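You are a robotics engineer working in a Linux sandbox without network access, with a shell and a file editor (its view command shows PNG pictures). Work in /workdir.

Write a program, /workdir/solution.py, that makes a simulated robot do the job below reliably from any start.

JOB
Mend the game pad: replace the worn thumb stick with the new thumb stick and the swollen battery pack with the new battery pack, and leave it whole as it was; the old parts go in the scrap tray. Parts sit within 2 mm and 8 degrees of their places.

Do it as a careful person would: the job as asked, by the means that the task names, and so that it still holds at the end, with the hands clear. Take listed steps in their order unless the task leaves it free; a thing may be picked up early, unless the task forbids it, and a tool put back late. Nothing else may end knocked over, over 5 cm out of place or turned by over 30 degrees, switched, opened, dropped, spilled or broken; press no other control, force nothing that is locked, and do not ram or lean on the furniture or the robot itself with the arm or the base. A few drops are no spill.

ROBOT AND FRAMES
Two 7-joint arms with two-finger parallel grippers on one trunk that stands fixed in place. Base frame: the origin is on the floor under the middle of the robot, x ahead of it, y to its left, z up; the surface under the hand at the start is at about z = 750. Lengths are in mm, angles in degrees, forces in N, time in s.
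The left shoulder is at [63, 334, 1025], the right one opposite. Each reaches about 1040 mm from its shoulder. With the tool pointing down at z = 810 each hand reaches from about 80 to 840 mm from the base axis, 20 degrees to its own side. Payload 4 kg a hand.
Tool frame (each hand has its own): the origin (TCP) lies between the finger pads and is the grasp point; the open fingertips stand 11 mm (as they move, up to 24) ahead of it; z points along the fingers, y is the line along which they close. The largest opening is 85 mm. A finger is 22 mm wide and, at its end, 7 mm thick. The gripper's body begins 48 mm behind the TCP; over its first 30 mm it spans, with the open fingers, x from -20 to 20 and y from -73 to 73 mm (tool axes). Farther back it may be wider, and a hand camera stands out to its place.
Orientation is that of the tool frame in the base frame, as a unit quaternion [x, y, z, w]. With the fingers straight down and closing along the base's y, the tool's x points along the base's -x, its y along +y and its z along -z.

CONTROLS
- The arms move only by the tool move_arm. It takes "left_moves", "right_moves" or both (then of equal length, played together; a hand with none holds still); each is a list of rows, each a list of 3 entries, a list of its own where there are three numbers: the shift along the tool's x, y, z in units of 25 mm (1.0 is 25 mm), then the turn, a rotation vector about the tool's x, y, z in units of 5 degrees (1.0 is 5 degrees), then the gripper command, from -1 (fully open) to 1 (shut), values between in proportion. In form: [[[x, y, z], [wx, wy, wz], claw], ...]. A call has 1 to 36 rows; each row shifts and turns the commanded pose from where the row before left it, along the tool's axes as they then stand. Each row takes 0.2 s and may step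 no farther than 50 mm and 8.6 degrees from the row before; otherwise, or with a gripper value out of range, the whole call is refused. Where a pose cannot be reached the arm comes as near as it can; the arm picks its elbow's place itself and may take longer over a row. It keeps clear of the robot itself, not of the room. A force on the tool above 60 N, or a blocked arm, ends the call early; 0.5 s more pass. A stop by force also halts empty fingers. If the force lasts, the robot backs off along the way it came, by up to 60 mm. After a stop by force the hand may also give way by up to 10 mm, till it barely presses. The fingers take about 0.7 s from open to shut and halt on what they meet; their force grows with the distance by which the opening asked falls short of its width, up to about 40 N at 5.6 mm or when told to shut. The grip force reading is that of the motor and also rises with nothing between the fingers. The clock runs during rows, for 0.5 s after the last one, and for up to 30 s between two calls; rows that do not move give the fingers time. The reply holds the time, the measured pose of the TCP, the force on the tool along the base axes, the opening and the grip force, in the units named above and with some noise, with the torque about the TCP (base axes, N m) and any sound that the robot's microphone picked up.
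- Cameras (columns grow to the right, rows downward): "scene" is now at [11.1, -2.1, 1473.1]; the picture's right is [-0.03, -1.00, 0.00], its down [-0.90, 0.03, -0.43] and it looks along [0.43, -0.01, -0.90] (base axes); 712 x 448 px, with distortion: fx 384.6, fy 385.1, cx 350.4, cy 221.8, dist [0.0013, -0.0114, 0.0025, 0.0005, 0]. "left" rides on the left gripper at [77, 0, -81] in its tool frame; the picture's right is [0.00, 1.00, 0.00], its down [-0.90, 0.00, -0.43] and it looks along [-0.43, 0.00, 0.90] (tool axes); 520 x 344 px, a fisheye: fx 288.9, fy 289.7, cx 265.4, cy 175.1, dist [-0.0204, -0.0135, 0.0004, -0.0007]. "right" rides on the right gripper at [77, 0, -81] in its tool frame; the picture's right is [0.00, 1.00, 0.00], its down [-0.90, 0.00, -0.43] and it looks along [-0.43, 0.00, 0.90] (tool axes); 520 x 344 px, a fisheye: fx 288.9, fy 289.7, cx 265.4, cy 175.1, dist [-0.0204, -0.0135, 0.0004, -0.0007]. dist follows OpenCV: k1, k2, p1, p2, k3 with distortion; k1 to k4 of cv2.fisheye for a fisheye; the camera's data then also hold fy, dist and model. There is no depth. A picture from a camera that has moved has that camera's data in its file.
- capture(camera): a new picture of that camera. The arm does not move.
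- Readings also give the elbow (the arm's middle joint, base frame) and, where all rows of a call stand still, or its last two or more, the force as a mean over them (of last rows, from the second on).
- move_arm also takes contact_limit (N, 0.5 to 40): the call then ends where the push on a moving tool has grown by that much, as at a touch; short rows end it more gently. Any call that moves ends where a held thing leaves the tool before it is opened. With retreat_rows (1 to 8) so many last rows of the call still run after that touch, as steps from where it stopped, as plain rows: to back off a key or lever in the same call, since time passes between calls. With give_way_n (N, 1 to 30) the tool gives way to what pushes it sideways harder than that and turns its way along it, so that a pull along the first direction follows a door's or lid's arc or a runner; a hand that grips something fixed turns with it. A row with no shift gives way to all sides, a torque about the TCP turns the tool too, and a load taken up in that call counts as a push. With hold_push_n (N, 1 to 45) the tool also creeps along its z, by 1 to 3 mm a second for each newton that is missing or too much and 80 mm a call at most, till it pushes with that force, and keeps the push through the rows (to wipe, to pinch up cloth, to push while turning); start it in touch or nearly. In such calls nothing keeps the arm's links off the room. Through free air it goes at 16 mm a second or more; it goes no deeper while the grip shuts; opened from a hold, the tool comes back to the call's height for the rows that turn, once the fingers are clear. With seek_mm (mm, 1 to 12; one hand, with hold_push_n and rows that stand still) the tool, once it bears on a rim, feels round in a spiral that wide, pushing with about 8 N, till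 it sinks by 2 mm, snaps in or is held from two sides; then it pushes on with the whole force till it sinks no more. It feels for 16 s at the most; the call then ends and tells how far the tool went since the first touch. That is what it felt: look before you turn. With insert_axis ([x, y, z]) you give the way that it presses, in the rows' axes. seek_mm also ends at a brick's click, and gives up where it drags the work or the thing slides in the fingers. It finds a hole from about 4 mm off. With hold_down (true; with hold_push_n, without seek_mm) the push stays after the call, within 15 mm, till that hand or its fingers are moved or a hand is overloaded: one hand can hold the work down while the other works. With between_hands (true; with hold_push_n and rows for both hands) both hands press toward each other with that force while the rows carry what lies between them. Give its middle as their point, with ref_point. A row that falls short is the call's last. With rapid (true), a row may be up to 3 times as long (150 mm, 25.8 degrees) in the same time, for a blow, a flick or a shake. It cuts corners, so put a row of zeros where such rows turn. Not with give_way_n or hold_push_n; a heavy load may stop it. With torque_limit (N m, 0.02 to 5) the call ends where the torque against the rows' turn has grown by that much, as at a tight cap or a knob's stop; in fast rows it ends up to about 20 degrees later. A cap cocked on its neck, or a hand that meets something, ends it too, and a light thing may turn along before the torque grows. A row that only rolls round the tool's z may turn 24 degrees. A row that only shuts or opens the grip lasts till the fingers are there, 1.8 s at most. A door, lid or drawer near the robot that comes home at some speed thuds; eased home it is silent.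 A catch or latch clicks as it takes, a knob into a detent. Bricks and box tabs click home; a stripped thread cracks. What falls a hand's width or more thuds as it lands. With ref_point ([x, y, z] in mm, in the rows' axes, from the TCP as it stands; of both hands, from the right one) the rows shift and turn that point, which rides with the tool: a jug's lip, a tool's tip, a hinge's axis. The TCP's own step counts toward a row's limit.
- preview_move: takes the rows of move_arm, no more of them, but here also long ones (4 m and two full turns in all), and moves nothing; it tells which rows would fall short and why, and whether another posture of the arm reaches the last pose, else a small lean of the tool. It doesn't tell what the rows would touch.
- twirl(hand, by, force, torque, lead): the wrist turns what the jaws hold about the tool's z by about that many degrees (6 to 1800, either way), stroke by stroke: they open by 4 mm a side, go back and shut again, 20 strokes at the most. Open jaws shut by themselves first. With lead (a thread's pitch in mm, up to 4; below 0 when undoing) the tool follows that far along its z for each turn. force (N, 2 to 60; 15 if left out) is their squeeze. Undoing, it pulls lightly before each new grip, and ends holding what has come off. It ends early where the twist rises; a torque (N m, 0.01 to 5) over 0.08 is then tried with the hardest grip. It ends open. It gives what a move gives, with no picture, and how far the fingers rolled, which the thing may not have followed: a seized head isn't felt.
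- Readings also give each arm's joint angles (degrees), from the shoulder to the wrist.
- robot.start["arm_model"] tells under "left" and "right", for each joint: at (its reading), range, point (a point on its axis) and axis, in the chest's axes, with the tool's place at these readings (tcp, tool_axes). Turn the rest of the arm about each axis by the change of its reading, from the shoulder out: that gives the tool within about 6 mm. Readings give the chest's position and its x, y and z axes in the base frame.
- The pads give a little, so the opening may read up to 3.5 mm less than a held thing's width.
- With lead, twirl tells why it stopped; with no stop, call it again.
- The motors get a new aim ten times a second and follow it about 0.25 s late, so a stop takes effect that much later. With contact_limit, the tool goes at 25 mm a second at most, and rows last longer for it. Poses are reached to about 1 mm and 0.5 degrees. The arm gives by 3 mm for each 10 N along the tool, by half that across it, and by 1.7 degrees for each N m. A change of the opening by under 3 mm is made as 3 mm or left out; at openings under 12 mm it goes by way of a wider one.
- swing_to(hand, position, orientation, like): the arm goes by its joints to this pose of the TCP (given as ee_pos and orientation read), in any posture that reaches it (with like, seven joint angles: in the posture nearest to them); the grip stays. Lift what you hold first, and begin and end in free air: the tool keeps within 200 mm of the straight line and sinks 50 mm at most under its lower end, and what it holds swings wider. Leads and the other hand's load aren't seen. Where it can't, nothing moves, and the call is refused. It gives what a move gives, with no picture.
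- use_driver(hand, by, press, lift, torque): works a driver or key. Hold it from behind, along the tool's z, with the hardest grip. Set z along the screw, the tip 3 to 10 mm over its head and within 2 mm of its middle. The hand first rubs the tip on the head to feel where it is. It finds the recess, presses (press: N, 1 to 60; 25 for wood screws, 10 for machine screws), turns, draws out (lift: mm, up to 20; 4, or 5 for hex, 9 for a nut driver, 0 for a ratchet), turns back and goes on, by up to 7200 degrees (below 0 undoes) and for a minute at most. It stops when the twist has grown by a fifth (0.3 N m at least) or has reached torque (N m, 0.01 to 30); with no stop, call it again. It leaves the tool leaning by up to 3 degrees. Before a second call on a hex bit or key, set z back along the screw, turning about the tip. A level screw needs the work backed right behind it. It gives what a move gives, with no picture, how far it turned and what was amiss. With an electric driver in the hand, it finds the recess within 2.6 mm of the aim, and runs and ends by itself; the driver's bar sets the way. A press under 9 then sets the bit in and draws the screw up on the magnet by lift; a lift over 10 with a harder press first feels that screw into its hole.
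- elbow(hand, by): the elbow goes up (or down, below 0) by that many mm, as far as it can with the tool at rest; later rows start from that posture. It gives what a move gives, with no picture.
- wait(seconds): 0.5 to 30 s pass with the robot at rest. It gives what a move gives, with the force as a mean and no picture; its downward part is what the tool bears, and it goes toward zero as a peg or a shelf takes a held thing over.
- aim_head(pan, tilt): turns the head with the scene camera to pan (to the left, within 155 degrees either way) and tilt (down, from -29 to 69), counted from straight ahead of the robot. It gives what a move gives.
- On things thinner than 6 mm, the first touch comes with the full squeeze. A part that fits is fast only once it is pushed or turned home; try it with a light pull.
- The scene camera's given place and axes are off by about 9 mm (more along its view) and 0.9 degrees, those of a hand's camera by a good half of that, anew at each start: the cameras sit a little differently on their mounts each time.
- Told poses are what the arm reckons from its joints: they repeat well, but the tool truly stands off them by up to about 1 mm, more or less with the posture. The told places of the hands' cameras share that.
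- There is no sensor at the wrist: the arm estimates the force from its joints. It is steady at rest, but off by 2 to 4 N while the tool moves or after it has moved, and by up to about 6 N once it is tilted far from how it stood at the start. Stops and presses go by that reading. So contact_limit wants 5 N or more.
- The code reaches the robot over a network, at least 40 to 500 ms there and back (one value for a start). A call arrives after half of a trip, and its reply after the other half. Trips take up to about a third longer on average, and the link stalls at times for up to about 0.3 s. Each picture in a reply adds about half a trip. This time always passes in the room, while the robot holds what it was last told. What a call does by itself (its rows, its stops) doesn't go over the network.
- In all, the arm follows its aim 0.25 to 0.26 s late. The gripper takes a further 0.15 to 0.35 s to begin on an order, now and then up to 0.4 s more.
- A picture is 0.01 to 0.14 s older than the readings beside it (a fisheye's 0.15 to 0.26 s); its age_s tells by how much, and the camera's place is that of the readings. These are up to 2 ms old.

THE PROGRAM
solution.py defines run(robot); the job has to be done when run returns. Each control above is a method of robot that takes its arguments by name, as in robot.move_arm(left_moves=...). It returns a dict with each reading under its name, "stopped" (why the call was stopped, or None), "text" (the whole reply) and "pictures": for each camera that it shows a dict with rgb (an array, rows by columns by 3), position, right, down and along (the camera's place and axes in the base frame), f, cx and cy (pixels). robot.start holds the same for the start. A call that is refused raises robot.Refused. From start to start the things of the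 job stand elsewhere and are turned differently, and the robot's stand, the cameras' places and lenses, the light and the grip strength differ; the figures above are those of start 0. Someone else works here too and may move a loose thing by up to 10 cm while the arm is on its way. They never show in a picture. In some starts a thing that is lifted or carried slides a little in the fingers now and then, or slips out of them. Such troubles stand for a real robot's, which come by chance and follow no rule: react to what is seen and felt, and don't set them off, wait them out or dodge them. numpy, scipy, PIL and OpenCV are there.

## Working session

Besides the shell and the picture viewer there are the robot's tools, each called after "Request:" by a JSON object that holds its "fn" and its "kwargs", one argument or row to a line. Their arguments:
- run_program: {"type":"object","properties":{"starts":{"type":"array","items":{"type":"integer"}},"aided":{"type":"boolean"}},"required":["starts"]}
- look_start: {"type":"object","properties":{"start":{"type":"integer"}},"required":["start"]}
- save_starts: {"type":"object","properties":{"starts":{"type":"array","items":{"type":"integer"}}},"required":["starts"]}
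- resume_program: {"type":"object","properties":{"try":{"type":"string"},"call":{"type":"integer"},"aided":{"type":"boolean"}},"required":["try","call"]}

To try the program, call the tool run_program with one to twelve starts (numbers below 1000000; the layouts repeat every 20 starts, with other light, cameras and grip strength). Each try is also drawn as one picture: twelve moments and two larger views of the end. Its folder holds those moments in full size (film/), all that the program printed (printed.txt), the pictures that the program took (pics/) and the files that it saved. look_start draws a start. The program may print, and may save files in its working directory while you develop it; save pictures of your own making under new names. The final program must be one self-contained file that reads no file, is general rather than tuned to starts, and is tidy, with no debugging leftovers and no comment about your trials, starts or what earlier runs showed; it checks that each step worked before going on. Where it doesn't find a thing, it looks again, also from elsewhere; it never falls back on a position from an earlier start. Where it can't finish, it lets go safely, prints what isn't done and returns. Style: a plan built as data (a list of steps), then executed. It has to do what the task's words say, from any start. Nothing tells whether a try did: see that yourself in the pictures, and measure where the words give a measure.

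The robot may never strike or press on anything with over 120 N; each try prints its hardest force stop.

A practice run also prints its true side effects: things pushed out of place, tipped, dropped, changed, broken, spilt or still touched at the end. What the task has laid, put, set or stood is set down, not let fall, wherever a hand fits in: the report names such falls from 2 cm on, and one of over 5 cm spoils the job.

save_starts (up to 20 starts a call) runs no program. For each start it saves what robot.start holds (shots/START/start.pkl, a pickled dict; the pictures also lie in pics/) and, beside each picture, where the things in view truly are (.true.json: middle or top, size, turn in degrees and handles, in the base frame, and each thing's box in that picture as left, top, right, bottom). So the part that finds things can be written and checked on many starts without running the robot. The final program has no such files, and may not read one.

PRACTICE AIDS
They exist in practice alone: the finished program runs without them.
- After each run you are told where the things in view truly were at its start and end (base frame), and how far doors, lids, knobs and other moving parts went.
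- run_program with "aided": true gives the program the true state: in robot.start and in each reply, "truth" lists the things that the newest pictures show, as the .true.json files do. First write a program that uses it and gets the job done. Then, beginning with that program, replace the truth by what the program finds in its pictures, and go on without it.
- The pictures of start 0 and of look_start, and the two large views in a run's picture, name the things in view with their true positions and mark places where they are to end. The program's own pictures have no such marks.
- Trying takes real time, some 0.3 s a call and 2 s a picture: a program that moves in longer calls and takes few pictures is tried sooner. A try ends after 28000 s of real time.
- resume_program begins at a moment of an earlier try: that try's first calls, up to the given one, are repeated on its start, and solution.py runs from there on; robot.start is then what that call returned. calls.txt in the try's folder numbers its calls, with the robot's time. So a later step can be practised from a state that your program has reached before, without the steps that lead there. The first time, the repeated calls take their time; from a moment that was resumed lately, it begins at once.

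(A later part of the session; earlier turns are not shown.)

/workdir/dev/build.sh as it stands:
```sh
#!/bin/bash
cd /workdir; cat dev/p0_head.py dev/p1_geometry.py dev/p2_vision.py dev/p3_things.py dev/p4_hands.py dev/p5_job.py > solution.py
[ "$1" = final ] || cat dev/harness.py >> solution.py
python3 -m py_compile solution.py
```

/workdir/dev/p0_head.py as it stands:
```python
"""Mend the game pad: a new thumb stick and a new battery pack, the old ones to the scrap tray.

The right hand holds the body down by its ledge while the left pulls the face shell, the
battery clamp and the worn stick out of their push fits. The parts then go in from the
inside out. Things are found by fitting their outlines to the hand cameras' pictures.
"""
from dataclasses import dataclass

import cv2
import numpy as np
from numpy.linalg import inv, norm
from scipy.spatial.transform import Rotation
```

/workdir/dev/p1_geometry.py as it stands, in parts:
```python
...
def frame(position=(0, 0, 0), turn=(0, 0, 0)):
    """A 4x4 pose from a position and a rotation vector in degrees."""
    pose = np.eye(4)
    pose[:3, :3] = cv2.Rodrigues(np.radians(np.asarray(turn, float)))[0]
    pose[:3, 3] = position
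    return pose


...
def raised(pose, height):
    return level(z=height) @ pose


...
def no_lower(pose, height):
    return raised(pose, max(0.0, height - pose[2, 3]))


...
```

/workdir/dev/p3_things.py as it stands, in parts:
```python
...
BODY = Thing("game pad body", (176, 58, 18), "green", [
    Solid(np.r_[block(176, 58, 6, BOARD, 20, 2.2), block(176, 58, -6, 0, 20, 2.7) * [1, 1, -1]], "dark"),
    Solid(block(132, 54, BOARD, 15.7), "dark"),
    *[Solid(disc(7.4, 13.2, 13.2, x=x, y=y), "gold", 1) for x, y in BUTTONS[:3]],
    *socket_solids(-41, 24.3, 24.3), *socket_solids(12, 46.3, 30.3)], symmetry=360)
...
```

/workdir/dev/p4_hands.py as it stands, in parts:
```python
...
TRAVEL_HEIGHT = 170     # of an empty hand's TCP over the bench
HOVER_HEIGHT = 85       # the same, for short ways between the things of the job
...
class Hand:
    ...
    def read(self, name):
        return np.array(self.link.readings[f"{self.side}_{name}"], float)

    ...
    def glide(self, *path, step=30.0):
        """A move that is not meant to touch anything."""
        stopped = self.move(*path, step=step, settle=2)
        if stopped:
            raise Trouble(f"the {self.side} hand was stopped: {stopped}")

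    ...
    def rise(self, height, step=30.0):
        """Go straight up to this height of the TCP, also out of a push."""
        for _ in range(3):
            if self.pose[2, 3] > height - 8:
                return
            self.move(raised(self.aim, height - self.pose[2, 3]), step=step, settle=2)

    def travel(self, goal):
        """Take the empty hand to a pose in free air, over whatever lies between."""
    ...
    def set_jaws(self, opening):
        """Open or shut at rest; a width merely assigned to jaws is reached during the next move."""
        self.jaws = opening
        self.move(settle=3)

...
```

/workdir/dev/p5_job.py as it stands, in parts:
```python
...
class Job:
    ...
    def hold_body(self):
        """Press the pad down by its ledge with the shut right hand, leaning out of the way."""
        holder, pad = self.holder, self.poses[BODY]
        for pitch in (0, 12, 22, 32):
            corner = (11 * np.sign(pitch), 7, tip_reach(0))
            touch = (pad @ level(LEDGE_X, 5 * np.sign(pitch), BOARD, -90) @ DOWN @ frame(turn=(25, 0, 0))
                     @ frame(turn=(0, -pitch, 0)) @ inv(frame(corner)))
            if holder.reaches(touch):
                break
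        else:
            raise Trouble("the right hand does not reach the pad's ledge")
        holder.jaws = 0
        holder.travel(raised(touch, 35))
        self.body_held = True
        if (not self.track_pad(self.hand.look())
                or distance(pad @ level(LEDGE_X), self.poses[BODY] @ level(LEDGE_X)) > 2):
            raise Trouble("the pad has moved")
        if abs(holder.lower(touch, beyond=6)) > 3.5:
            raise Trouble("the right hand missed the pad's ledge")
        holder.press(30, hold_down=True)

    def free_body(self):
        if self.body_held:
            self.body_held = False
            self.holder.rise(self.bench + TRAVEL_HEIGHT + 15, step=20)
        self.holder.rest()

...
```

Request:
{"fn": "run_program", "kwargs": {
  "starts": [1,2,3,6,9,15],
  "aided": true
}}

```text
start 1: the program ran to its end; ended at 98 s after 41 calls; force stops 0; side effects: none; picture: runs/014_start1/film.png
truly, at the start (base frame, mm): game pad body middle [455.0, 15.0, 759.0], turned -129.0 degrees; battery pack middle [366.0, 168.0, 754.0], turned 69.0 degrees; thumb stick middle [311.0, 132.0, 763.0], turned -121.0 degrees; face shell middle [455.0, 15.0, 772.0], turned -129.0 degrees; worn thumb stick middle [481.0, 47.0, 777.0], turned -129.0 degrees; scrap tray top [350.0, -205.0, 754.0], turned -90.0 degrees; heating plate plug middle [555.0, -180.0, 783.0], turned 90.0 degrees; scrap tray middle [350.0, -205.0, 764.0], turned -90.0 degrees; toothbrush middle [545.0, 310.0, 758.0], turned 94.0 degrees; spare battery middle [630.0, 305.0, 752.0], turned 85.0 degrees; cleaning sponge middle [550.0, 450.0, 761.0]; heating plate middle [640.0, 100.0, 790.0], turned 90.0 degrees; heating plate cord middle [662.0, -115.0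, 762.0]; spare battery middle [635.0, 430.0, 752.0], turned 94.0 degrees; small plastic cup middle [648.0, 500.0, 770.0], turned 90.0 degrees; alcohol pad tin middle [555.0, 545.0, 757.0], turned 90.0 degrees
truly, at the end (base frame, mm): game pad body middle [455.0, 15.0, 759.0], turned -129.0 degrees; battery pack middle [366.0, 168.0, 754.0], turned 69.0 degrees; thumb stick middle [311.0, 132.0, 763.0], turned -121.0 degrees; face shell middle [455.0, 15.0, 772.0], turned -129.0 degrees; worn thumb stick middle [481.0, 47.0, 777.0], turned -129.0 degrees; scrap tray top [350.0, -205.0, 754.0], turned -90.0 degrees; heating plate middle [640.0, 100.0, 790.0], turned 90.0 degrees; heating plate plug middle [555.0, -180.0, 783.0], turned 90.0 degrees; heating plate cord middle [662.0, -115.0, 762.0]; scrap tray middle [350.0, -205.0, 764.0], turned -90.0 degrees; toothbrush middle [545.0, 310.0, 758.0], turned 94.0 degrees; spare battery middle [630.0, 305.0, 752.0], turned 85.0 degrees
take the face shell off: swing_to was refused: it found no way there; nothing moved
take the face shell off: swing_to was refused: it found no way there; nothing moved
take the face shell off: swing_to was refused: it found no way there; nothing moved
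take the face shell off: swing_to was refused: it found no way there; nothing moved
take the face shell off: swing_to was refused: it found no way there; nothing moved
take the face shell off: swing_to was refused: it found no way there; nothing moved
Not done: take the face shell off; take the battery clamp off; scrap the worn thumb stick; fit the new thumb s

start 2: the program ran to its end; ended at 86 s after 41 calls; force stops 0; side effects: none; picture: runs/014_start2/film.png
truly, at the start (base frame, mm): game pad body middle [462.0, -4.0, 759.0], turned -122.0 degrees; battery pack middle [477.0, 153.0, 754.0], turned 171.0 degrees; thumb stick middle [388.0, 209.0, 763.0], turned -149.0 degrees; face shell middle [462.0, -4.0, 772.0], turned -122.0 degrees; worn thumb stick middle [484.0, 31.0, 777.0], turned -122.0 degrees; scrap tray top [350.0, -205.0, 754.0], turned -90.0 degrees; toothbrush middle [545.0, 310.0, 758.0], turned 94.0 degrees; heating plate plug middle [555.0, -180.0, 783.0], turned 90.0 degrees; spare battery middle [630.0, 305.0, 752.0], turned 85.0 degrees; heating plate middle [640.0, 100.0, 790.0], turned 90.0 degrees; scrap tray middle [350.0, -205.0, 764.0], turned -90.0 degrees; cleaning sponge middle [550.0, 450.0, 761.0]; spare battery middle [635.0, 430.0, 752.0], turned 94.0 degrees; heating plate cord middle [662.0, -115.0, 762.0]; small plastic cup middle [648.0, 500.0, 770.0], turned 90.0 degrees; alcohol pad tin middle [555.0, 545.0, 757.0], turned 90.0 degrees
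truly, at the end (base frame, mm): game pad body middle [462.0, -4.0, 759.0], turned -122.0 degrees; battery pack middle [477.0, 153.0, 754.0], turned 171.0 degrees; thumb stick middle [388.0, 209.0, 763.0], turned -149.0 degrees; face shell middle [462.0, -4.0, 772.0], turned -122.0 degrees; worn thumb stick middle [484.0, 31.0, 777.0], turned -122.0 degrees; scrap tray top [350.0, -205.0, 754.0], turned -90.0 degrees; heating plate plug middle [555.0, -180.0, 783.0], turned 90.0 degrees; heating plate middle [640.0, 100.0, 790.0], turned 90.0 degrees; heating plate cord middle [662.0, -115.0, 762.0]; scrap tray middle [350.0, -205.0, 764.0], turned -90.0 degrees; toothbrush middle [545.0, 310.0, 758.0], turned 94.0 degrees; spare battery middle [630.0, 305.0, 752.0], turned 85.0 degrees; mobile phone middle [860.0, 30.0, 754.0], turned 84.0 degrees
take the face shell off: swing_to was refused: it found no way there; nothing moved
take the face shell off: swing_to was refused: it found no way there; nothing moved
take the face shell off: swing_to was refused: it found no way there; nothing moved
take the face shell off: swing_to was refused: it found no way there; nothing moved
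take the face shell off: swing_to was refused: it found no way there; nothing moved
take the face shell off: swing_to was refused: it found no way there; nothing moved
Not done: take the face shell off; take the battery clamp off; scrap the worn thumb stick; fit the new thumb s

start 3: the program ran to its end; ended at 95 s after 41 calls; force stops 0; side effects: none; picture: runs/014_start3/film.png
truly, at the start (base frame, mm): game pad body middle [505.0, -119.0, 759.0], turned -102.0 degrees; battery pack middle [387.0, 45.0, 754.0], turned -141.0 degrees; thumb stick middle [392.0, 136.0, 763.0], turned 172.0 degrees; face shell middle [505.0, -119.0, 772.0], turned -102.0 degrees; worn thumb stick middle [514.0, -79.0, 777.0], turned -102.0 degrees; scrap tray top [329.0, -73.0, 754.0], turned -17.0 degrees; heating plate plug middle [555.0, -280.0, 783.0], turned 90.0 degrees; heating plate cord middle [662.0, -215.0, 762.0]; toothbrush middle [545.0, 210.0, 758.0], turned 94.0 degrees; heating plate middle [640.0, 0.0, 790.0], turned 90.0 degrees; spare battery middle [630.0, 205.0, 752.0], turned 85.0 degrees; scrap tray middle [329.0, -73.0, 764.0], turned -17.0 degrees; cleaning sponge middle [550.0, 350.0, 761.0]; spare battery middle [635.0, 330.0, 752.0], turned 94.0 degrees; small plastic cup middle [648.0, 400.0, 770.0], turned 90.0 degrees
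truly, at the end (base frame, mm): game pad body middle [505.0, -119.0, 759.0], turned -102.0 degrees; battery pack middle [387.0, 45.0, 754.0], turned -141.0 degrees; thumb stick middle [392.0, 136.0, 763.0], turned 172.0 degrees; face shell middle [505.0, -119.0, 772.0], turned -102.0 degrees; worn thumb stick middle [514.0, -79.0, 777.0], turned -102.0 degrees; scrap tray top [329.0, -73.0, 754.0], turned -17.0 degrees; heating plate plug middle [555.0, -280.0, 783.0], turned 90.0 degrees; heating plate middle [640.0, 0.0, 790.0], turned 90.0 degrees; scrap tray middle [329.0, -73.0, 764.0], turned -17.0 degrees; heating plate cord middle [662.0, -215.0, 762.0]; toothbrush middle [545.0, 210.0, 758.0], turned 94.0 degrees; spare battery middle [630.0, 205.0, 752.0], turned 85.0 degrees; mobile phone middle [860.0, -70.0, 754.0], turned 84.0 degrees; mobile phone middle [880.0, 40.0, 754.0], turned 98.0 degrees
take the face shell off: swing_to was refused: it found no way there; nothing moved
take the face shell off: swing_to was refused: it found no way there; nothing moved
take the face shell off: swing_to was refused: it found no way there; nothing moved
take the face shell off: swing_to was refused: it found no way there; nothing moved
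take the face shell off: swing_to was refused: it found no way there; nothing moved
take the face shell off: swing_to was refused: it found no way there; nothing moved
Not done: take the face shell off; take the battery clamp off; scrap the worn thumb stick; fit the new thumb s

start 6: the program ran to its end; ended at 89 s after 41 calls; force stops 0; side effects: none; picture: runs/014_start6/film.png
truly, at the start (base frame, mm): game pad body middle [330.0, -57.0, 759.0], turned -63.0 degrees; battery pack middle [265.0, 212.0, 754.0], turned 63.0 degrees; thumb stick middle [263.0, 94.0, 763.0], turned 2.0 degrees; face shell middle [330.0, -57.0, 772.0], turned -63.0 degrees; worn thumb stick middle [312.0, -21.0, 777.0], turned -63.0 degrees; scrap tray top [300.0, -255.0, 754.0], turned -90.0 degrees; heating plate middle [590.0, 50.0, 790.0], turned 90.0 degrees; toothbrush middle [495.0, 260.0, 758.0], turned 94.0 degrees; spare battery middle [580.0, 255.0, 752.0], turned 85.0 degrees; heating plate plug middle [505.0, -230.0, 783.0], turned 90.0 degrees; cleaning sponge middle [500.0, 400.0, 761.0]; spare battery middle [585.0, 380.0, 752.0], turned 94.0 degrees; scrap tray middle [300.0, -255.0, 764.0], turned -90.0 degrees; heating plate cord middle [612.0, -165.0, 762.0]; small plastic cup middle [598.0, 450.0, 770.0], turned 90.0 degrees; job sheet middle [786.0, 260.0, 752.0], its own corners [[845.0, 195.0, 750.0], [865.0, 298.0, 752.0], [728.0, 326.0, 752.0], [707.0, 223.0, 752.0]], 100% lying open
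truly, at the end (base frame, mm): game pad body middle [330.0, -57.0, 759.0], turned -63.0 degrees; battery pack middle [265.0, 212.0, 754.0], turned 63.0 degrees; thumb stick middle [263.0, 94.0, 763.0], turned 2.0 degrees; face shell middle [330.0, -57.0, 772.0], turned -63.0 degrees; worn thumb stick middle [312.0, -21.0, 777.0], turned -63.0 degrees; scrap tray top [300.0, -255.0, 754.0], turned -90.0 degrees; scrap tray middle [300.0, -255.0, 764.0], turned -90.0 degrees; heating plate plug middle [505.0, -230.0, 783.0], turned 90.0 degrees; heating plate middle [590.0, 50.0, 790.0], turned 90.0 degrees; heating plate cord middle [612.0, -165.0, 762.0]; toothbrush middle [495.0, 260.0, 758.0], turned 94.0 degrees; spare battery middle [580.0, 255.0, 752.0], turned 85.0 degrees
take the face shell off: swing_to was refused: it found no way there; nothing moved
take the face shell off: swing_to was refused: it found no way there; nothing moved
take the face shell off: swing_to was refused: it found no way there; nothing moved
take the face shell off: swing_to was refused: it found no way there; nothing moved
take the face shell off: swing_to was refused: it found no way there; nothing moved
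take the face shell off: swing_to was refused: it found no way there; nothing moved
Not done: take the face shell off; take the battery clamp off; scrap the worn thumb stick; fit the new thumb s

start 9: the program ran to its end; ended at 97 s after 41 calls; force stops 0; side effects: none; picture: runs/014_start9/film.png
truly, at the start (base frame, mm): game pad body middle [426.0, 91.0, 759.0], turned -139.0 degrees; battery pack middle [403.0, 247.0, 754.0], turned -140.0 degrees; thumb stick middle [331.0, 304.0, 763.0], turned 163.0 degrees; face shell middle [426.0, 91.0, 772.0], turned -139.0 degrees; worn thumb stick middle [457.0, 117.0, 777.0], turned -139.0 degrees; scrap tray top [350.0, -105.0, 754.0], turned -90.0 degrees; heating plate plug middle [555.0, -80.0, 783.0], turned 90.0 degrees; toothbrush middle [545.0, 410.0, 758.0], turned 94.0 degrees; cleaning sponge middle [550.0, 550.0, 761.0]; scrap tray middle [350.0, -105.0, 764.0], turned -90.0 degrees; spare battery middle [630.0, 405.0, 752.0], turned 85.0 degrees; spare battery middle [635.0, 530.0, 752.0], turned 94.0 degrees; small plastic cup middle [648.0, 600.0, 770.0], turned 90.0 degrees; heating plate cord middle [662.0, -15.0, 762.0]; alcohol pad tin middle [555.0, 645.0, 757.0], turned 90.0 degrees; heating plate middle [640.0, 200.0, 790.0], turned 90.0 degrees
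truly, at the end (base frame, mm): game pad body middle [426.0, 91.0, 759.0], turned -139.0 degrees; battery pack middle [403.0, 247.0, 754.0], turned -140.0 degrees; thumb stick middle [331.0, 304.0, 763.0], turned 163.0 degrees; face shell middle [426.0, 91.0, 772.0], turned -139.0 degrees; worn thumb stick middle [457.0, 117.0, 777.0], turned -139.0 degrees; scrap tray top [350.0, -105.0, 754.0], turned -90.0 degrees; heating plate plug middle [555.0, -80.0, 783.0], turned 90.0 degrees; scrap tray middle [350.0, -105.0, 764.0], turned -90.0 degrees; heating plate middle [640.0, 200.0, 790.0], turned 90.0 degrees; heating plate cord middle [662.0, -15.0, 762.0]; toothbrush middle [545.0, 410.0, 758.0], turned 94.0 degrees; spare battery middle [630.0, 405.0, 752.0], turned 85.0 degrees
take the face shell off: swing_to was refused: it found no way there; nothing moved
take the face shell off: swing_to was refused: it found no way there; nothing moved
take the face shell off: swing_to was refused: it found no way there; nothing moved
take the face shell off: swing_to was refused: it found no way there; nothing moved
take the face shell off: swing_to was refused: it found no way there; nothing moved
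take the face shell off: swing_to was refused: it found no way there; nothing moved
Not done: take the face shell off; take the battery clamp off; scrap the worn thumb stick; fit the new thumb s

start 15: the program ran to its end; ended at 79 s after 41 calls; force stops 0; side effects: none; picture: runs/014_start15/film.png
truly, at the start (base frame, mm): game pad body middle [469.0, 88.0, 759.0], turned -41.0 degrees; battery pack middle [296.0, 311.0, 754.0], turned -121.0 degrees; thumb stick middle [418.0, 225.0, 763.0], turned -176.0 degrees; face shell middle [469.0, 88.0, 772.0], turned -41.0 degrees; worn thumb stick middle [438.0, 115.0, 777.0], turned -41.0 degrees; scrap tray top [350.0, -105.0, 754.0], turned -90.0 degrees; heating plate plug middle [555.0, -80.0, 783.0], turned 90.0 degrees; scrap tray middle [350.0, -105.0, 764.0], turned -90.0 degrees; toothbrush middle [545.0, 410.0, 758.0], turned 94.0 degrees; heating plate cord middle [662.0, -15.0, 762.0]; heating plate middle [640.0, 200.0, 790.0], turned 90.0 degrees; spare battery middle [630.0, 405.0, 752.0], turned 85.0 degrees; cleaning sponge middle [550.0, 550.0, 761.0]; spare battery middle [635.0, 530.0, 752.0], turned 94.0 degrees
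truly, at the end (base frame, mm): game pad body middle [469.0, 88.0, 759.0], turned -41.0 degrees; battery pack middle [296.0, 311.0, 754.0], turned -121.0 degrees; thumb stick middle [418.0, 225.0, 763.0], turned -176.0 degrees; face shell middle [469.0, 88.0, 772.0], turned -41.0 degrees; worn thumb stick middle [438.0, 115.0, 777.0], turned -41.0 degrees; scrap tray top [350.0, -105.0, 754.0], turned -90.0 degrees; heating plate plug middle [555.0, -80.0, 783.0], turned 90.0 degrees; heating plate middle [640.0, 200.0, 790.0], turned 90.0 degrees; heating plate cord middle [662.0, -15.0, 762.0]; scrap tray middle [350.0, -105.0, 764.0], turned -90.0 degrees; toothbrush middle [545.0, 410.0, 758.0], turned 94.0 degrees; spare battery middle [630.0, 405.0, 752.0], turned 85.0 degrees; mobile phone middle [860.0, 130.0, 754.0], turned 84.0 degrees
take the face shell off: swing_to was refused: it found no way there; nothing moved
take the face shell off: swing_to was refused: it found no way there; nothing moved
take the face shell off: swing_to was refused: it found no way there; nothing moved
take the face shell off: swing_to was refused: it found no way there; nothing moved
take the face shell off: swing_to was refused: it found no way there; nothing moved
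take the face shell off: swing_to was refused: it found no way there; nothing moved
Not done: take the face shell off; take the battery clamp off; scrap the worn thumb stick; fit the new thumb s
```

```bash
cd /workdir; grep -h wall runs/014_start*/log.txt; cut -c1-150 runs/014_start1/log.txt | head -70; for s in 2 3 6 9 15; do grep -h mount runs/014_start$s/log.txt; done; tail -5 runs/014_start1/calls.txt | cut -c1-300
```

```text
wall 03:14:32
cpu 4.996428451 wall 03:18:11
wall 03:15:43
cpu 5.878166854 wall 03:18:34
wall 03:14:32
cpu 5.508202168 wall 03:18:00
wall 03:14:32
cpu 5.295147834 wall 03:18:03
wall 03:15:53
cpu 5.513442564 wall 03:19:02
wall 03:14:32
cpu 4.903619183 wall 03:18:06
wall 03:14:32
> survey
1   r swin 0 t10 P 309.4 -505.0 1010.2 F 0.8 0.3 0.8 w 85.1 j 4 111 -54 
        TRUE body 455 15 759 y-129 t0; npack 366 168 754 y69 t0; nstick 311 132 763 y-121 t0; shell 455 15 772 y-129 t0; wstick 481 47 777 y-129 t0; t
2   r move 5 t12 P 308.0 -505.0 1009.7 F 1.3 0.3 1.4 w 85.1 j 4 111 -54 
3   l swin 0 t24 P 307.3 504.6 1010.0 F 0.2 -0.1 1.4 w 85.1 j -1 111 -54 
4   l move 5 t26 P 306.3 504.5 1009.8 F 0.7 -0.3 1.2 w 85.1 j -1 111 -54 
5   l aim_ 0 t27 P 306.3 504.5 1009.8 F 0.8 -0.3 1.2 w 85.1 j -1 111 -54 
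6   cap scene taken
      spot game pad body (438.1 6.9 750.0 y-129.4 t0.0) ['0.77']
      spot scrap tray (329.5 -211.3 750.0 y179.2 t0.0) ['0.85']
      spot new thumb stick (297.0 125.0 750.0 y66.9 t0.0) ['0.90']
      spot new battery pack (352.0 159.3 750.0 y68.3 t0.0) ['1.00']
> calibrate
7   l swin 0 t34 P 435.7 -21.2 920.2 F -0.7 0.8 1.1 w 85.1 j 1 66 -138 
8   l move 6 t36 P 434.0 -21.0 869.9 F 1.0 0.6 0.7 w 85.1 j 2 70 -140 
9   cap left taken
      spot game pad body (457.4 17.3 750.0 y-129.3 t0.0) ['0.96']
10   l move 4 t38 P 434.7 -20.9 919.5 F 0.6 1.2 1.0 w 85.1 j 2 66 -138 
11   l swin 0 t44 P 468.9 18.6 919.9 F 0.4 -0.1 0.8 w 85.1 j 0 83 -44 
12   l move 6 t46 P 467.7 18.6 872.9 F 0.9 -0.6 0.2 w 85.1 j 0 87 -44 
13   cap left taken
      spot game pad body (458.7 14.2 750.0 y-129.4 t0.0) ['0.96', '0.96']
14   l move 4 t49 P 467.8 18.6 919.8 F 2.4 0.7 1.0 w 85.1 j 0 83 -43 
15   l swin 0 t56 P 455.5 42.1 919.7 F 0.8 -0.6 -0.4 w 85.1 j -2 104 77 
16   l move 6 t58 P 454.9 42.8 870.5 F 1.0 0.1 1.2 w 85.1 j -5 108 83 
17   cap left taken
      spot game pad body (455.2 13.3 750.0 y-129.4 t0.0) ['0.96', '0.96']
18   l move 4 t61 P 454.9 42.3 919.5 F 2.2 -0.5 0.1 w 85.1 j -1 104 79 
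19   l swin 0 t64 P 444.8 10.2 919.7 F 1.7 -0.5 1.3 w 85.1 j 0 86 123 
20   l move 6 t66 P 442.9 10.0 873.3 F 0.2 0.4 -0.5 w 85.1 j -1 90 123 
21   cap left taken
      spot game pad body (453.5 16.0 750.0 y-129.2 t0.0) ['0.95', '0.95']
      mount [-0.2  2.   1.4] [ 0.05 -0.27  0.41] bench 749.94
> set_aside face shell
> take_out face shell
> view_pad
22   l move 4 t69 P 442.9 10.5 919.8 F 1.2 -0.1 1.2 w 85.1 j -2 86 123 
23   l swin 0 t80 P 459.2 18.7 920.2 F 1.6 0.0 0.7 w 85.1 j 1 85 -87 
24   l move 6 t82 P 458.5 20.0 864.1 F 0.9 0.5 -0.3 w 85.1 j 1 89 -87 
25   cap left taken
      fit track (0.4 -0.2 0.0 y-0.1 t0.0) 0.96 302
> hold_body
PRINT take the face shell off: swing_to was refused: it found no way there; nothing moved
> let_go
> set_aside face shell
> take_out face shell
> view_pad
26   l move 5 t85 P 458.9 18.9 865.1 F 1.1 0.0 -0.8 w 85.1 j 1 89 -87 
27   cap left taken
      fit track (-0.1 -0.1 -0.0 y0.0 t0.0) 0.98 301
> hold_body
PRINT take the face shell off: swing_to was refused: it found no way there; nothing moved
> let_go
> set_aside face shell
> take_out face shell
> view_pad
28   l move 5 t88 P 458.9 18.9 865.1 F 1.1 0.0 -0.8 w 85.1 j 1 89 -87 
29   cap left taken
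      fit track (0.0 -0.0 -0.0 y-0.0 t0.0) 0.97 301
> hold_body
PRINT take the face shell off: swing_to was refused: it found no way there; nothing moved
> let_go
> set_aside face shell
> take_out face shell
> view_pad
30   l move 5 t91 P 458.9 18.9 865.1 F 1.0 0.0 -0.7 w 85.1 j 1 89 -87 
31   cap left taken
      fit track (-0.0 0.0 -0.0 y-0.0 t0.0) 0.96 301
> hold_body
      mount [-3.   1.5  2.3] [ 0.22 -0.31  0.91] bench 750.40
      mount [  1.6   0.6 -11.1] [-0.49 -0.27  0.81] bench 750.19
      mount [-1.1  7.9 -3.2] [ 0.38  0.08 -0.1 ] bench 749.87
      mount [-0.4 -2.  -7.2] [-0.11 -0.7   0.02] bench 750.34
      mount [-2.8  5.5 -7.9] [ 0.19  0.15 -1.23] bench 750.23
31 91.4 s capture
32 93.8 s move_arm
33 94.1 s capture
34 96.5 s move_arm
35 96.8 s capture
```

```bash
cd /workdir && python3 - <<'E'
p='dev/p5_job.py'; s=open(p).read()
s=s.replace("""        holder.jaws = 0
        holder.travel(raised(touch, 35))
        self.body_held = True
""","""        holder.set_jaws(0)
        holder.travel(frame(80 * pad[:3, 0]) @ raised(touch, 110))
        self.body_held = True
        holder.glide(raised(touch, 35))
""")
s=s.replace("""            self.holder.rise(self.bench + TRAVEL_HEIGHT + 15, step=20)
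""","""            self.holder.rise(self.bench + HOVER_HEIGHT, step=20)
            self.holder.glide(frame(80 * self.poses[BODY][:3, 0]) @ no_lower(self.holder.aim, self.bench + TRAVEL_HEIGHT))
""")
open(p,'w').write(s)
E
dev/build.sh; python3 dev/mock.py 6 6
```

```text
6 OK t425 calls 183 pics 39 real 15 
    113 COLLISION left 0 
    183 "The game pad is mended.
```

Request:
{"fn": "run_program", "kwargs": {
  "starts": [1,2,3,6,9,15,11,18],
  "aided": true
}}

```text
start 1: the program ran to its end; ended at 554 s after 255 calls; force stops 0; side effects: none; picture: runs/015_start1/film.png
truly, at the start (base frame, mm): game pad body middle [455.0, 15.0, 759.0], turned -129.0 degrees; battery pack middle [366.0, 168.0, 754.0], turned 69.0 degrees; thumb stick middle [311.0, 132.0, 763.0], turned -121.0 degrees; face shell middle [455.0, 15.0, 772.0], turned -129.0 degrees; worn thumb stick middle [481.0, 47.0, 777.0], turned -129.0 degrees; scrap tray top [350.0, -205.0, 754.0], turned -90.0 degrees; heating plate plug middle [555.0, -180.0, 783.0], turned 90.0 degrees; scrap tray middle [350.0, -205.0, 764.0], turned -90.0 degrees; toothbrush middle [545.0, 310.0, 758.0], turned 94.0 degrees; spare battery middle [630.0, 305.0, 752.0], turned 85.0 degrees; cleaning sponge middle [550.0, 450.0, 761.0]; heating plate middle [640.0, 100.0, 790.0], turned 90.0 degrees; heating plate cord middle [662.0, -115.0, 762.0]; spare battery middle [635.0, 430.0, 752.0], turned 94.0 degrees; small plastic cup middle [648.0, 500.0, 770.0], turned 90.0 degrees; alcohol pad tin middle [555.0, 545.0, 757.0], turned 90.0 degrees
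truly, at the end (base frame, mm): game pad body middle [352.0, 70.0, 759.0], turned -127.0 degrees; battery pack middle [345.0, 60.0, 767.0], turned -127.0 degrees; thumb stick middle [377.0, 103.0, 777.0], turned -127.0 degrees; battery clamp middle [345.0, 60.0, 770.0], turned -127.0 degrees; face shell middle [421.0, 284.0, 759.0], turned -129.0 degrees; worn thumb stick middle [377.0, -205.0, 767.0], turned -158.0 degrees; swollen battery pack middle [327.0, -206.0, 758.0], turned -146.0 degrees; scrap tray top [350.0, -205.0, 754.0], turned -90.0 degrees; heating plate middle [640.0, 100.0, 790.0], turned 90.0 degrees; scrap tray middle [350.0, -205.0, 764.0], turned -90.0 degrees; toothbrush middle [545.0, 310.0, 758.0], turned 94.0 degrees; heating plate plug middle [555.0, -180.0, 783.0], turned 90.0 degrees; spare battery middle [630.0, 305.0, 752.0], turned 85.0 degrees; heating plate cord middle [662.0, -115.0, 762.0]; cleaning sponge middle [550.0, 450.0, 761.0]
put the battery clamp back: the battery clamp did not go home
put the battery clamp back: the battery clamp could not be measured
put the battery clamp back: the battery clamp could not be measured
put the battery clamp back: the battery clamp could not be measured
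put the battery clamp back: the battery clamp could not be measured
put the battery clamp back: the battery clamp could not be measured
Not done: put the battery clamp back; put the face shell back; take the hands clear

start 2: the program ran to its end; ended at 242 s after 107 calls; force stops 0; side effects: none; picture: runs/015_start2/film.png
truly, at the start (base frame, mm): game pad body middle [462.0, -4.0, 759.0], turned -122.0 degrees; battery pack middle [477.0, 153.0, 754.0], turned 171.0 degrees; thumb stick middle [388.0, 209.0, 763.0], turned -149.0 degrees; face shell middle [462.0, -4.0, 772.0], turned -122.0 degrees; worn thumb stick middle [484.0, 31.0, 777.0], turned -122.0 degrees; scrap tray top [350.0, -205.0, 754.0], turned -90.0 degrees; toothbrush middle [545.0, 310.0, 758.0], turned 94.0 degrees; heating plate plug middle [555.0, -180.0, 783.0], turned 90.0 degrees; spare battery middle [630.0, 305.0, 752.0], turned 85.0 degrees; heating plate middle [640.0, 100.0, 790.0], turned 90.0 degrees; scrap tray middle [350.0, -205.0, 764.0], turned -90.0 degrees; cleaning sponge middle [550.0, 450.0, 761.0]; spare battery middle [635.0, 430.0, 752.0], turned 94.0 degrees; heating plate cord middle [662.0, -115.0, 762.0]; small plastic cup middle [648.0, 500.0, 770.0], turned 90.0 degrees; alcohol pad tin middle [555.0, 545.0, 757.0], turned 90.0 degrees
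truly, at the end (base frame, mm): game pad body middle [462.0, -4.0, 759.0], turned -122.0 degrees; battery pack middle [477.0, 153.0, 754.0], turned 171.0 degrees; thumb stick middle [564.0, 112.0, 761.0], turned 165.0 degrees; battery clamp middle [292.0, 149.0, 756.0], turned -122.0 degrees; face shell middle [360.0, 67.0, 759.0], turned -123.0 degrees; worn thumb stick middle [377.0, -206.0, 767.0], turned -152.0 degrees; swollen battery pack middle [455.0, -14.0, 767.0], turned -122.0 degrees; scrap tray top [350.0, -205.0, 754.0], turned -90.0 degrees; heating plate plug middle [555.0, -180.0, 783.0], turned 90.0 degrees; scrap tray middle [350.0, -205.0, 764.0], turned -90.0 degrees; heating plate cord middle [662.0, -115.0, 762.0]; heating plate middle [640.0, 100.0, 790.0], turned 90.0 degrees
fit the new thumb stick: the left hand was stopped: stopped in row 6 (left hand): the held thing lef
fit the new thumb stick: the new thumb stick is not to be seen
Not done: fit the new thumb stick; scrap the swollen battery pack; fit the new battery pack; put the battery c

start 3: the program ran to its end; ended at 610 s after 283 calls; force stops 1, the hardest at 60 N; side effects: none; picture: runs/015_start3/film.png
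truly, at the start (base frame, mm): game pad body middle [505.0, -119.0, 759.0], turned -102.0 degrees; battery pack middle [387.0, 45.0, 754.0], turned -141.0 degrees; thumb stick middle [392.0, 136.0, 763.0], turned 172.0 degrees; face shell middle [505.0, -119.0, 772.0], turned -102.0 degrees; worn thumb stick middle [514.0, -79.0, 777.0], turned -102.0 degrees; scrap tray top [329.0, -73.0, 754.0], turned -17.0 degrees; heating plate plug middle [555.0, -280.0, 783.0], turned 90.0 degrees; heating plate cord middle [662.0, -215.0, 762.0]; toothbrush middle [545.0, 210.0, 758.0], turned 94.0 degrees; heating plate middle [640.0, 0.0, 790.0], turned 90.0 degrees; spare battery middle [630.0, 205.0, 752.0], turned 85.0 degrees; scrap tray middle [329.0, -73.0, 764.0], turned -17.0 degrees; cleaning sponge middle [550.0, 350.0, 761.0]; spare battery middle [635.0, 330.0, 752.0], turned 94.0 degrees; small plastic cup middle [648.0, 400.0, 770.0], turned 90.0 degrees
truly, at the end (base frame, mm): game pad body middle [497.0, -118.0, 759.0], turned -95.0 degrees; thumb stick middle [501.0, -77.0, 777.0], turned 175.0 degrees; face shell middle [497.0, -118.0, 772.0], turned -95.0 degrees; worn thumb stick middle [322.0, -98.0, 767.0], turned -117.0 degrees; swollen battery pack middle [336.0, -52.0, 758.0], turned -110.0 degrees; scrap tray top [329.0, -73.0, 754.0], turned -17.0 degrees; alcohol pad tin middle [555.0, 445.0, 757.0], turned 90.0 degrees; lid middle [638.0, 527.0, 860.0], turned -90.0 degrees; cleaning sponge middle [550.0, 350.0, 761.0]; alcohol bottle middle [638.0, 527.0, 806.0], turned -90.0 degrees; lid middle [652.0, 586.0, 831.0], turned -90.0 degrees; heating plate plug middle [555.0, -280.0, 783.0], turned 90.0 degrees; big plastic cup middle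 [650.0, 461.0, 785.0], turned 90.0 degrees; flux bottle middle [652.0, 586.0, 791.0], turned -90.0 degrees; small plastic cup middle [648.0, 400.0, 770.0], turned 90.0 degrees; lid middle [640.0, 700.0, 786.0], turned -90.0 degrees
take the face shell off: the left hand was stopped: stopped in row 15 (right hand): the force on the
put the battery clamp back: the battery clamp did not go home
put the battery clamp back: the battery clamp did not go home
put the battery clamp back: the battery clamp did not go home
put the battery clamp back: the battery clamp did not go home
The game pad is mended.

start 6: the program ran to its end; ended at 511 s after 234 calls; force stops 0; side effects: none; picture: runs/015_start6/film.png
truly, at the start (base frame, mm): game pad body middle [330.0, -57.0, 759.0], turned -63.0 degrees; battery pack middle [265.0, 212.0, 754.0], turned 63.0 degrees; thumb stick middle [263.0, 94.0, 763.0], turned 2.0 degrees; face shell middle [330.0, -57.0, 772.0], turned -63.0 degrees; worn thumb stick middle [312.0, -21.0, 777.0], turned -63.0 degrees; scrap tray top [300.0, -255.0, 754.0], turned -90.0 degrees; heating plate middle [590.0, 50.0, 790.0], turned 90.0 degrees; toothbrush middle [495.0, 260.0, 758.0], turned 94.0 degrees; spare battery middle [580.0, 255.0, 752.0], turned 85.0 degrees; heating plate plug middle [505.0, -230.0, 783.0], turned 90.0 degrees; cleaning sponge middle [500.0, 400.0, 761.0]; spare battery middle [585.0, 380.0, 752.0], turned 94.0 degrees; scrap tray middle [300.0, -255.0, 764.0], turned -90.0 degrees; heating plate cord middle [612.0, -165.0, 762.0]; small plastic cup middle [598.0, 450.0, 770.0], turned 90.0 degrees; job sheet middle [786.0, 260.0, 752.0], its own corners [[845.0, 195.0, 750.0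], [865.0, 298.0, 752.0], [728.0, 326.0, 752.0], [707.0, 223.0, 752.0]], 100% lying open
truly, at the end (base frame, mm): game pad body middle [338.0, -67.0, 759.0], turned -63.0 degrees; thumb stick middle [319.0, -30.0, 777.0], turned 27.0 degrees; face shell middle [338.0, -67.0, 772.0], turned -63.0 degrees; worn thumb stick middle [326.0, -255.0, 767.0], turned -18.0 degrees; swollen battery pack middle [278.0, -255.0, 758.0], turned -78.0 degrees; scrap tray top [300.0, -255.0, 754.0], turned -90.0 degrees; alcohol pad tin middle [505.0, 495.0, 757.0], turned 90.0 degrees; lid middle [588.0, 577.0, 860.0], turned -90.0 degrees; cleaning sponge middle [500.0, 400.0, 761.0]; scrap tray middle [300.0, -255.0, 764.0], turned -90.0 degrees; alcohol bottle middle [588.0, 577.0, 806.0], turned -90.0 degrees; lid middle [602.0, 636.0, 831.0], turned -90.0 degrees; big plastic cup middle [600.0, 511.0, 785.0], turned 90.0 degrees; small plastic cup middle [598.0, 450.0, 770.0], turned 90.0 degrees; flux bottle middle [602.0, 636.0, 791.0], turned -90.0 degrees; spare battery middle [585.0, 380.0, 752.0], turned 94.0 degrees
fit the new thumb stick: the new thumb stick did not go home
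fit the new battery pack: the new battery pack did not go home
The game pad is mended.

start 9: the program ran to its end; ended at 582 s after 244 calls; force stops 0; side effects: none; picture: runs/015_start9/film.png
truly, at the start (base frame, mm): game pad body middle [426.0, 91.0, 759.0], turned -139.0 degrees; battery pack middle [403.0, 247.0, 754.0], turned -140.0 degrees; thumb stick middle [331.0, 304.0, 763.0], turned 163.0 degrees; face shell middle [426.0, 91.0, 772.0], turned -139.0 degrees; worn thumb stick middle [457.0, 117.0, 777.0], turned -139.0 degrees; scrap tray top [350.0, -105.0, 754.0], turned -90.0 degrees; heating plate plug middle [555.0, -80.0, 783.0], turned 90.0 degrees; toothbrush middle [545.0, 410.0, 758.0], turned 94.0 degrees; cleaning sponge middle [550.0, 550.0, 761.0]; scrap tray middle [350.0, -105.0, 764.0], turned -90.0 degrees; spare battery middle [630.0, 405.0, 752.0], turned 85.0 degrees; spare battery middle [635.0, 530.0, 752.0], turned 94.0 degrees; small plastic cup middle [648.0, 600.0, 770.0], turned 90.0 degrees; heating plate cord middle [662.0, -15.0, 762.0]; alcohol pad tin middle [555.0, 645.0, 757.0], turned 90.0 degrees; heating plate middle [640.0, 200.0, 790.0], turned 90.0 degrees
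truly, at the end (base frame, mm): game pad body middle [448.0, 103.0, 759.0], turned -142.0 degrees; thumb stick middle [480.0, 128.0, 777.0], turned -142.0 degrees; face shell middle [448.0, 103.0, 772.0], turned -142.0 degrees; worn thumb stick middle [378.0, -106.0, 767.0], turned -173.0 degrees; swollen battery pack middle [327.0, -106.0, 758.0], turned 177.0 degrees; scrap tray top [350.0, -105.0, 754.0], turned -90.0 degrees; cleaning sponge middle [550.0, 550.0, 761.0]; toothbrush middle [545.0, 410.0, 758.0], turned 94.0 degrees; alcohol pad tin middle [555.0, 645.0, 757.0], turned 90.0 degrees; spare battery middle [635.0, 530.0, 752.0], turned 94.0 degrees; lid middle [638.0, 727.0, 860.0], turned -90.0 degrees; spare battery middle [630.0, 405.0, 752.0], turned 85.0 degrees; small plastic cup middle [648.0, 600.0, 770.0], turned 90.0 degrees; big plastic cup middle [650.0, 661.0, 785.0], turned 90.0 degrees; alcohol bottle middle [638.0, 727.0, 806.0], turned -90.0 degrees
take the face shell off: the face shell did not come free
take the face shell off: the face shell did not come free
put the battery clamp back: the battery clamp did not go home
The game pad is mended.

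start 15: the program ran to its end; ended at 391 s after 201 calls; force stops 0; side effects: none; picture: runs/015_start15/film.png
truly, at the start (base frame, mm): game pad body middle [469.0, 88.0, 759.0], turned -41.0 degrees; battery pack middle [296.0, 311.0, 754.0], turned -121.0 degrees; thumb stick middle [418.0, 225.0, 763.0], turned -176.0 degrees; face shell middle [469.0, 88.0, 772.0], turned -41.0 degrees; worn thumb stick middle [438.0, 115.0, 777.0], turned -41.0 degrees; scrap tray top [350.0, -105.0, 754.0], turned -90.0 degrees; heating plate plug middle [555.0, -80.0, 783.0], turned 90.0 degrees; scrap tray middle [350.0, -105.0, 764.0], turned -90.0 degrees; toothbrush middle [545.0, 410.0, 758.0], turned 94.0 degrees; heating plate cord middle [662.0, -15.0, 762.0]; heating plate middle [640.0, 200.0, 790.0], turned 90.0 degrees; spare battery middle [630.0, 405.0, 752.0], turned 85.0 degrees; cleaning sponge middle [550.0, 550.0, 761.0]; spare battery middle [635.0, 530.0, 752.0], turned 94.0 degrees
truly, at the end (base frame, mm): game pad body middle [473.0, 88.0, 759.0], turned -40.0 degrees; thumb stick middle [441.0, 114.0, 777.0], turned -130.0 degrees; face shell middle [473.0, 88.0, 772.0], turned -40.0 degrees; worn thumb stick middle [375.0, -104.0, 767.0], turned -7.0 degrees; swollen battery pack middle [327.0, -107.0, 758.0], turned -76.0 degrees; scrap tray top [350.0, -105.0, 754.0], turned -90.0 degrees; cleaning sponge middle [550.0, 550.0, 761.0]; toothbrush middle [545.0, 410.0, 758.0], turned 94.0 degrees; alcohol pad tin middle [555.0, 645.0, 757.0], turned 90.0 degrees; spare battery middle [635.0, 530.0, 752.0], turned 94.0 degrees; spare battery middle [630.0, 405.0, 752.0], turned 85.0 degrees; lid middle [638.0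, 727.0, 860.0], turned -90.0 degrees; small plastic cup middle [648.0, 600.0, 770.0], turned 90.0 degrees; big plastic cup middle [650.0, 661.0, 785.0], turned 90.0 degrees; alcohol bottle middle [638.0, 727.0, 806.0], turned -90.0 degrees
put the battery clamp back: the battery clamp did not go home
The game pad is mended.

start 11: the program ran to its end; ended at 551 s after 283 calls; force stops 0; side effects: none; picture: runs/015_start11/film.png
truly, at the start (base frame, mm): game pad body middle [438.0, 58.0, 759.0], turned -136.0 degrees; battery pack middle [497.0, 211.0, 754.0], turned -35.0 degrees; thumb stick middle [397.0, 269.0, 763.0], turned -10.0 degrees; face shell middle [438.0, 58.0, 772.0], turned -136.0 degrees; worn thumb stick middle [467.0, 86.0, 777.0], turned -136.0 degrees; scrap tray top [350.0, -155.0, 754.0], turned -90.0 degrees; toothbrush middle [545.0, 360.0, 758.0], turned 94.0 degrees; spare battery middle [630.0, 355.0, 752.0], turned 85.0 degrees; cleaning sponge middle [550.0, 500.0, 761.0]; spare battery middle [635.0, 480.0, 752.0], turned 94.0 degrees; heating plate plug middle [555.0, -130.0, 783.0], turned 90.0 degrees; heating plate middle [640.0, 150.0, 790.0], turned 90.0 degrees; small plastic cup middle [648.0, 550.0, 770.0], turned 90.0 degrees; scrap tray middle [350.0, -155.0, 764.0], turned -90.0 degrees; alcohol pad tin middle [555.0, 595.0, 757.0], turned 90.0 degrees; big plastic cup middle [650.0, 611.0, 785.0], turned 90.0 degrees
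truly, at the end (base frame, mm): game pad body middle [437.0, 62.0, 759.0], turned -138.0 degrees; battery pack middle [429.0, 54.0, 767.0], turned -138.0 degrees; thumb stick middle [468.0, 90.0, 777.0], turned 41.0 degrees; battery clamp middle [483.0, -42.0, 756.0], turned -140.0 degrees; face shell middle [353.0, 151.0, 759.0], turned -136.0 degrees; worn thumb stick middle [376.0, -155.0, 767.0], turned -167.0 degrees; swollen battery pack middle [326.0, -155.0, 758.0], turned -176.0 degrees; scrap tray top [350.0, -155.0, 754.0], turned -90.0 degrees; heating plate plug middle [555.0, -130.0, 783.0], turned 90.0 degrees; scrap tray middle [350.0, -155.0, 764.0], turned -90.0 degrees; heating plate cord middle [662.0, -65.0, 762.0]; heating plate middle [640.0, 150.0, 790.0], turned 90.0 degrees; toothbrush middle [545.0, 360.0, 758.0], turned 94.0 degrees; mobile phone middle [860.0, 80.0, 754.0], turned 84.0 degrees; spare battery middle [630.0, 355.0, 752.0], turned 85.0 degrees
fit the new battery pack: the new battery pack is not rightly in the fingers
put the battery clamp back: the battery clamp did not go home
put the battery clamp back: the battery clamp did not go home
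put the battery clamp back: the battery clamp did not go home
put the battery clamp back: the battery clamp did not go home
put the battery clamp back: the battery clamp did not enter its seat
put the battery clamp back: the battery clamp did not enter its seat
Not done: put the battery clamp back; put the face shell back; take the hands clear

start 18: the program ran to its end; ended at 491 s after 257 calls; force stops 0; side effects: none; picture: runs/015_start18/film.png
truly, at the start (base frame, mm): game pad body middle [488.0, 92.0, 759.0], turned -83.0 degrees; battery pack middle [311.0, 217.0, 754.0], turned -170.0 degrees; thumb stick middle [390.0, 176.0, 763.0], turned -131.0 degrees; face shell middle [488.0, 92.0, 772.0], turned -83.0 degrees; worn thumb stick middle [483.0, 133.0, 777.0], turned -83.0 degrees; scrap tray top [350.0, -205.0, 754.0], turned -90.0 degrees; cleaning sponge middle [550.0, 450.0, 761.0]; toothbrush middle [545.0, 310.0, 758.0], turned 94.0 degrees; spare battery middle [630.0, 305.0, 752.0], turned 85.0 degrees; spare battery middle [635.0, 430.0, 752.0], turned 94.0 degrees; heating plate plug middle [555.0, -180.0, 783.0], turned 90.0 degrees; small plastic cup middle [648.0, 500.0, 770.0], turned 90.0 degrees; alcohol pad tin middle [555.0, 545.0, 757.0], turned 90.0 degrees; lid middle [638.0, 627.0, 860.0], turned -90.0 degrees; big plastic cup middle [650.0, 561.0, 785.0], turned 90.0 degrees; scrap tray middle [350.0, -205.0, 764.0], turned -90.0 degrees
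truly, at the end (base frame, mm): game pad body middle [493.0, 94.0, 759.0], turned -82.0 degrees; battery pack middle [495.0, 82.0, 767.0], turned -82.0 degrees; thumb stick middle [488.0, 134.0, 777.0], turned -172.0 degrees; battery clamp middle [479.0, -51.0, 756.0], turned -81.0 degrees; face shell middle [354.0, 53.0, 759.0], turned -83.0 degrees; worn thumb stick middle [377.0, -205.0, 767.0], turned -124.0 degrees; swollen battery pack middle [328.0, -205.0, 758.0], turned -106.0 degrees; scrap tray top [350.0, -205.0, 754.0], turned -90.0 degrees; heating plate plug middle [555.0, -180.0, 783.0], turned 90.0 degrees; heating plate cord middle [662.0, -115.0, 762.0]; scrap tray middle [350.0, -205.0, 764.0], turned -90.0 degrees; heating plate middle [640.0, 100.0, 790.0], turned 90.0 degrees; toothbrush middle [545.0, 310.0, 758.0], turned 94.0 degrees; spare battery middle [630.0, 305.0, 752.0], turned 85.0 degrees; mobile phone middle [860.0, 30.0, 754.0], turned 84.0 degrees
put the battery clamp back: the battery clamp did not enter its seat
put the battery clamp back: the battery clamp did not enter its seat
put the battery clamp back: the battery clamp did not enter its seat
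put the battery clamp back: the battery clamp did not enter its seat
put the battery clamp back: the battery clamp did not go home
put the battery clamp back: the battery clamp did not go home
Not done: put the battery clamp back; put the face shell back; take the hands clear
```

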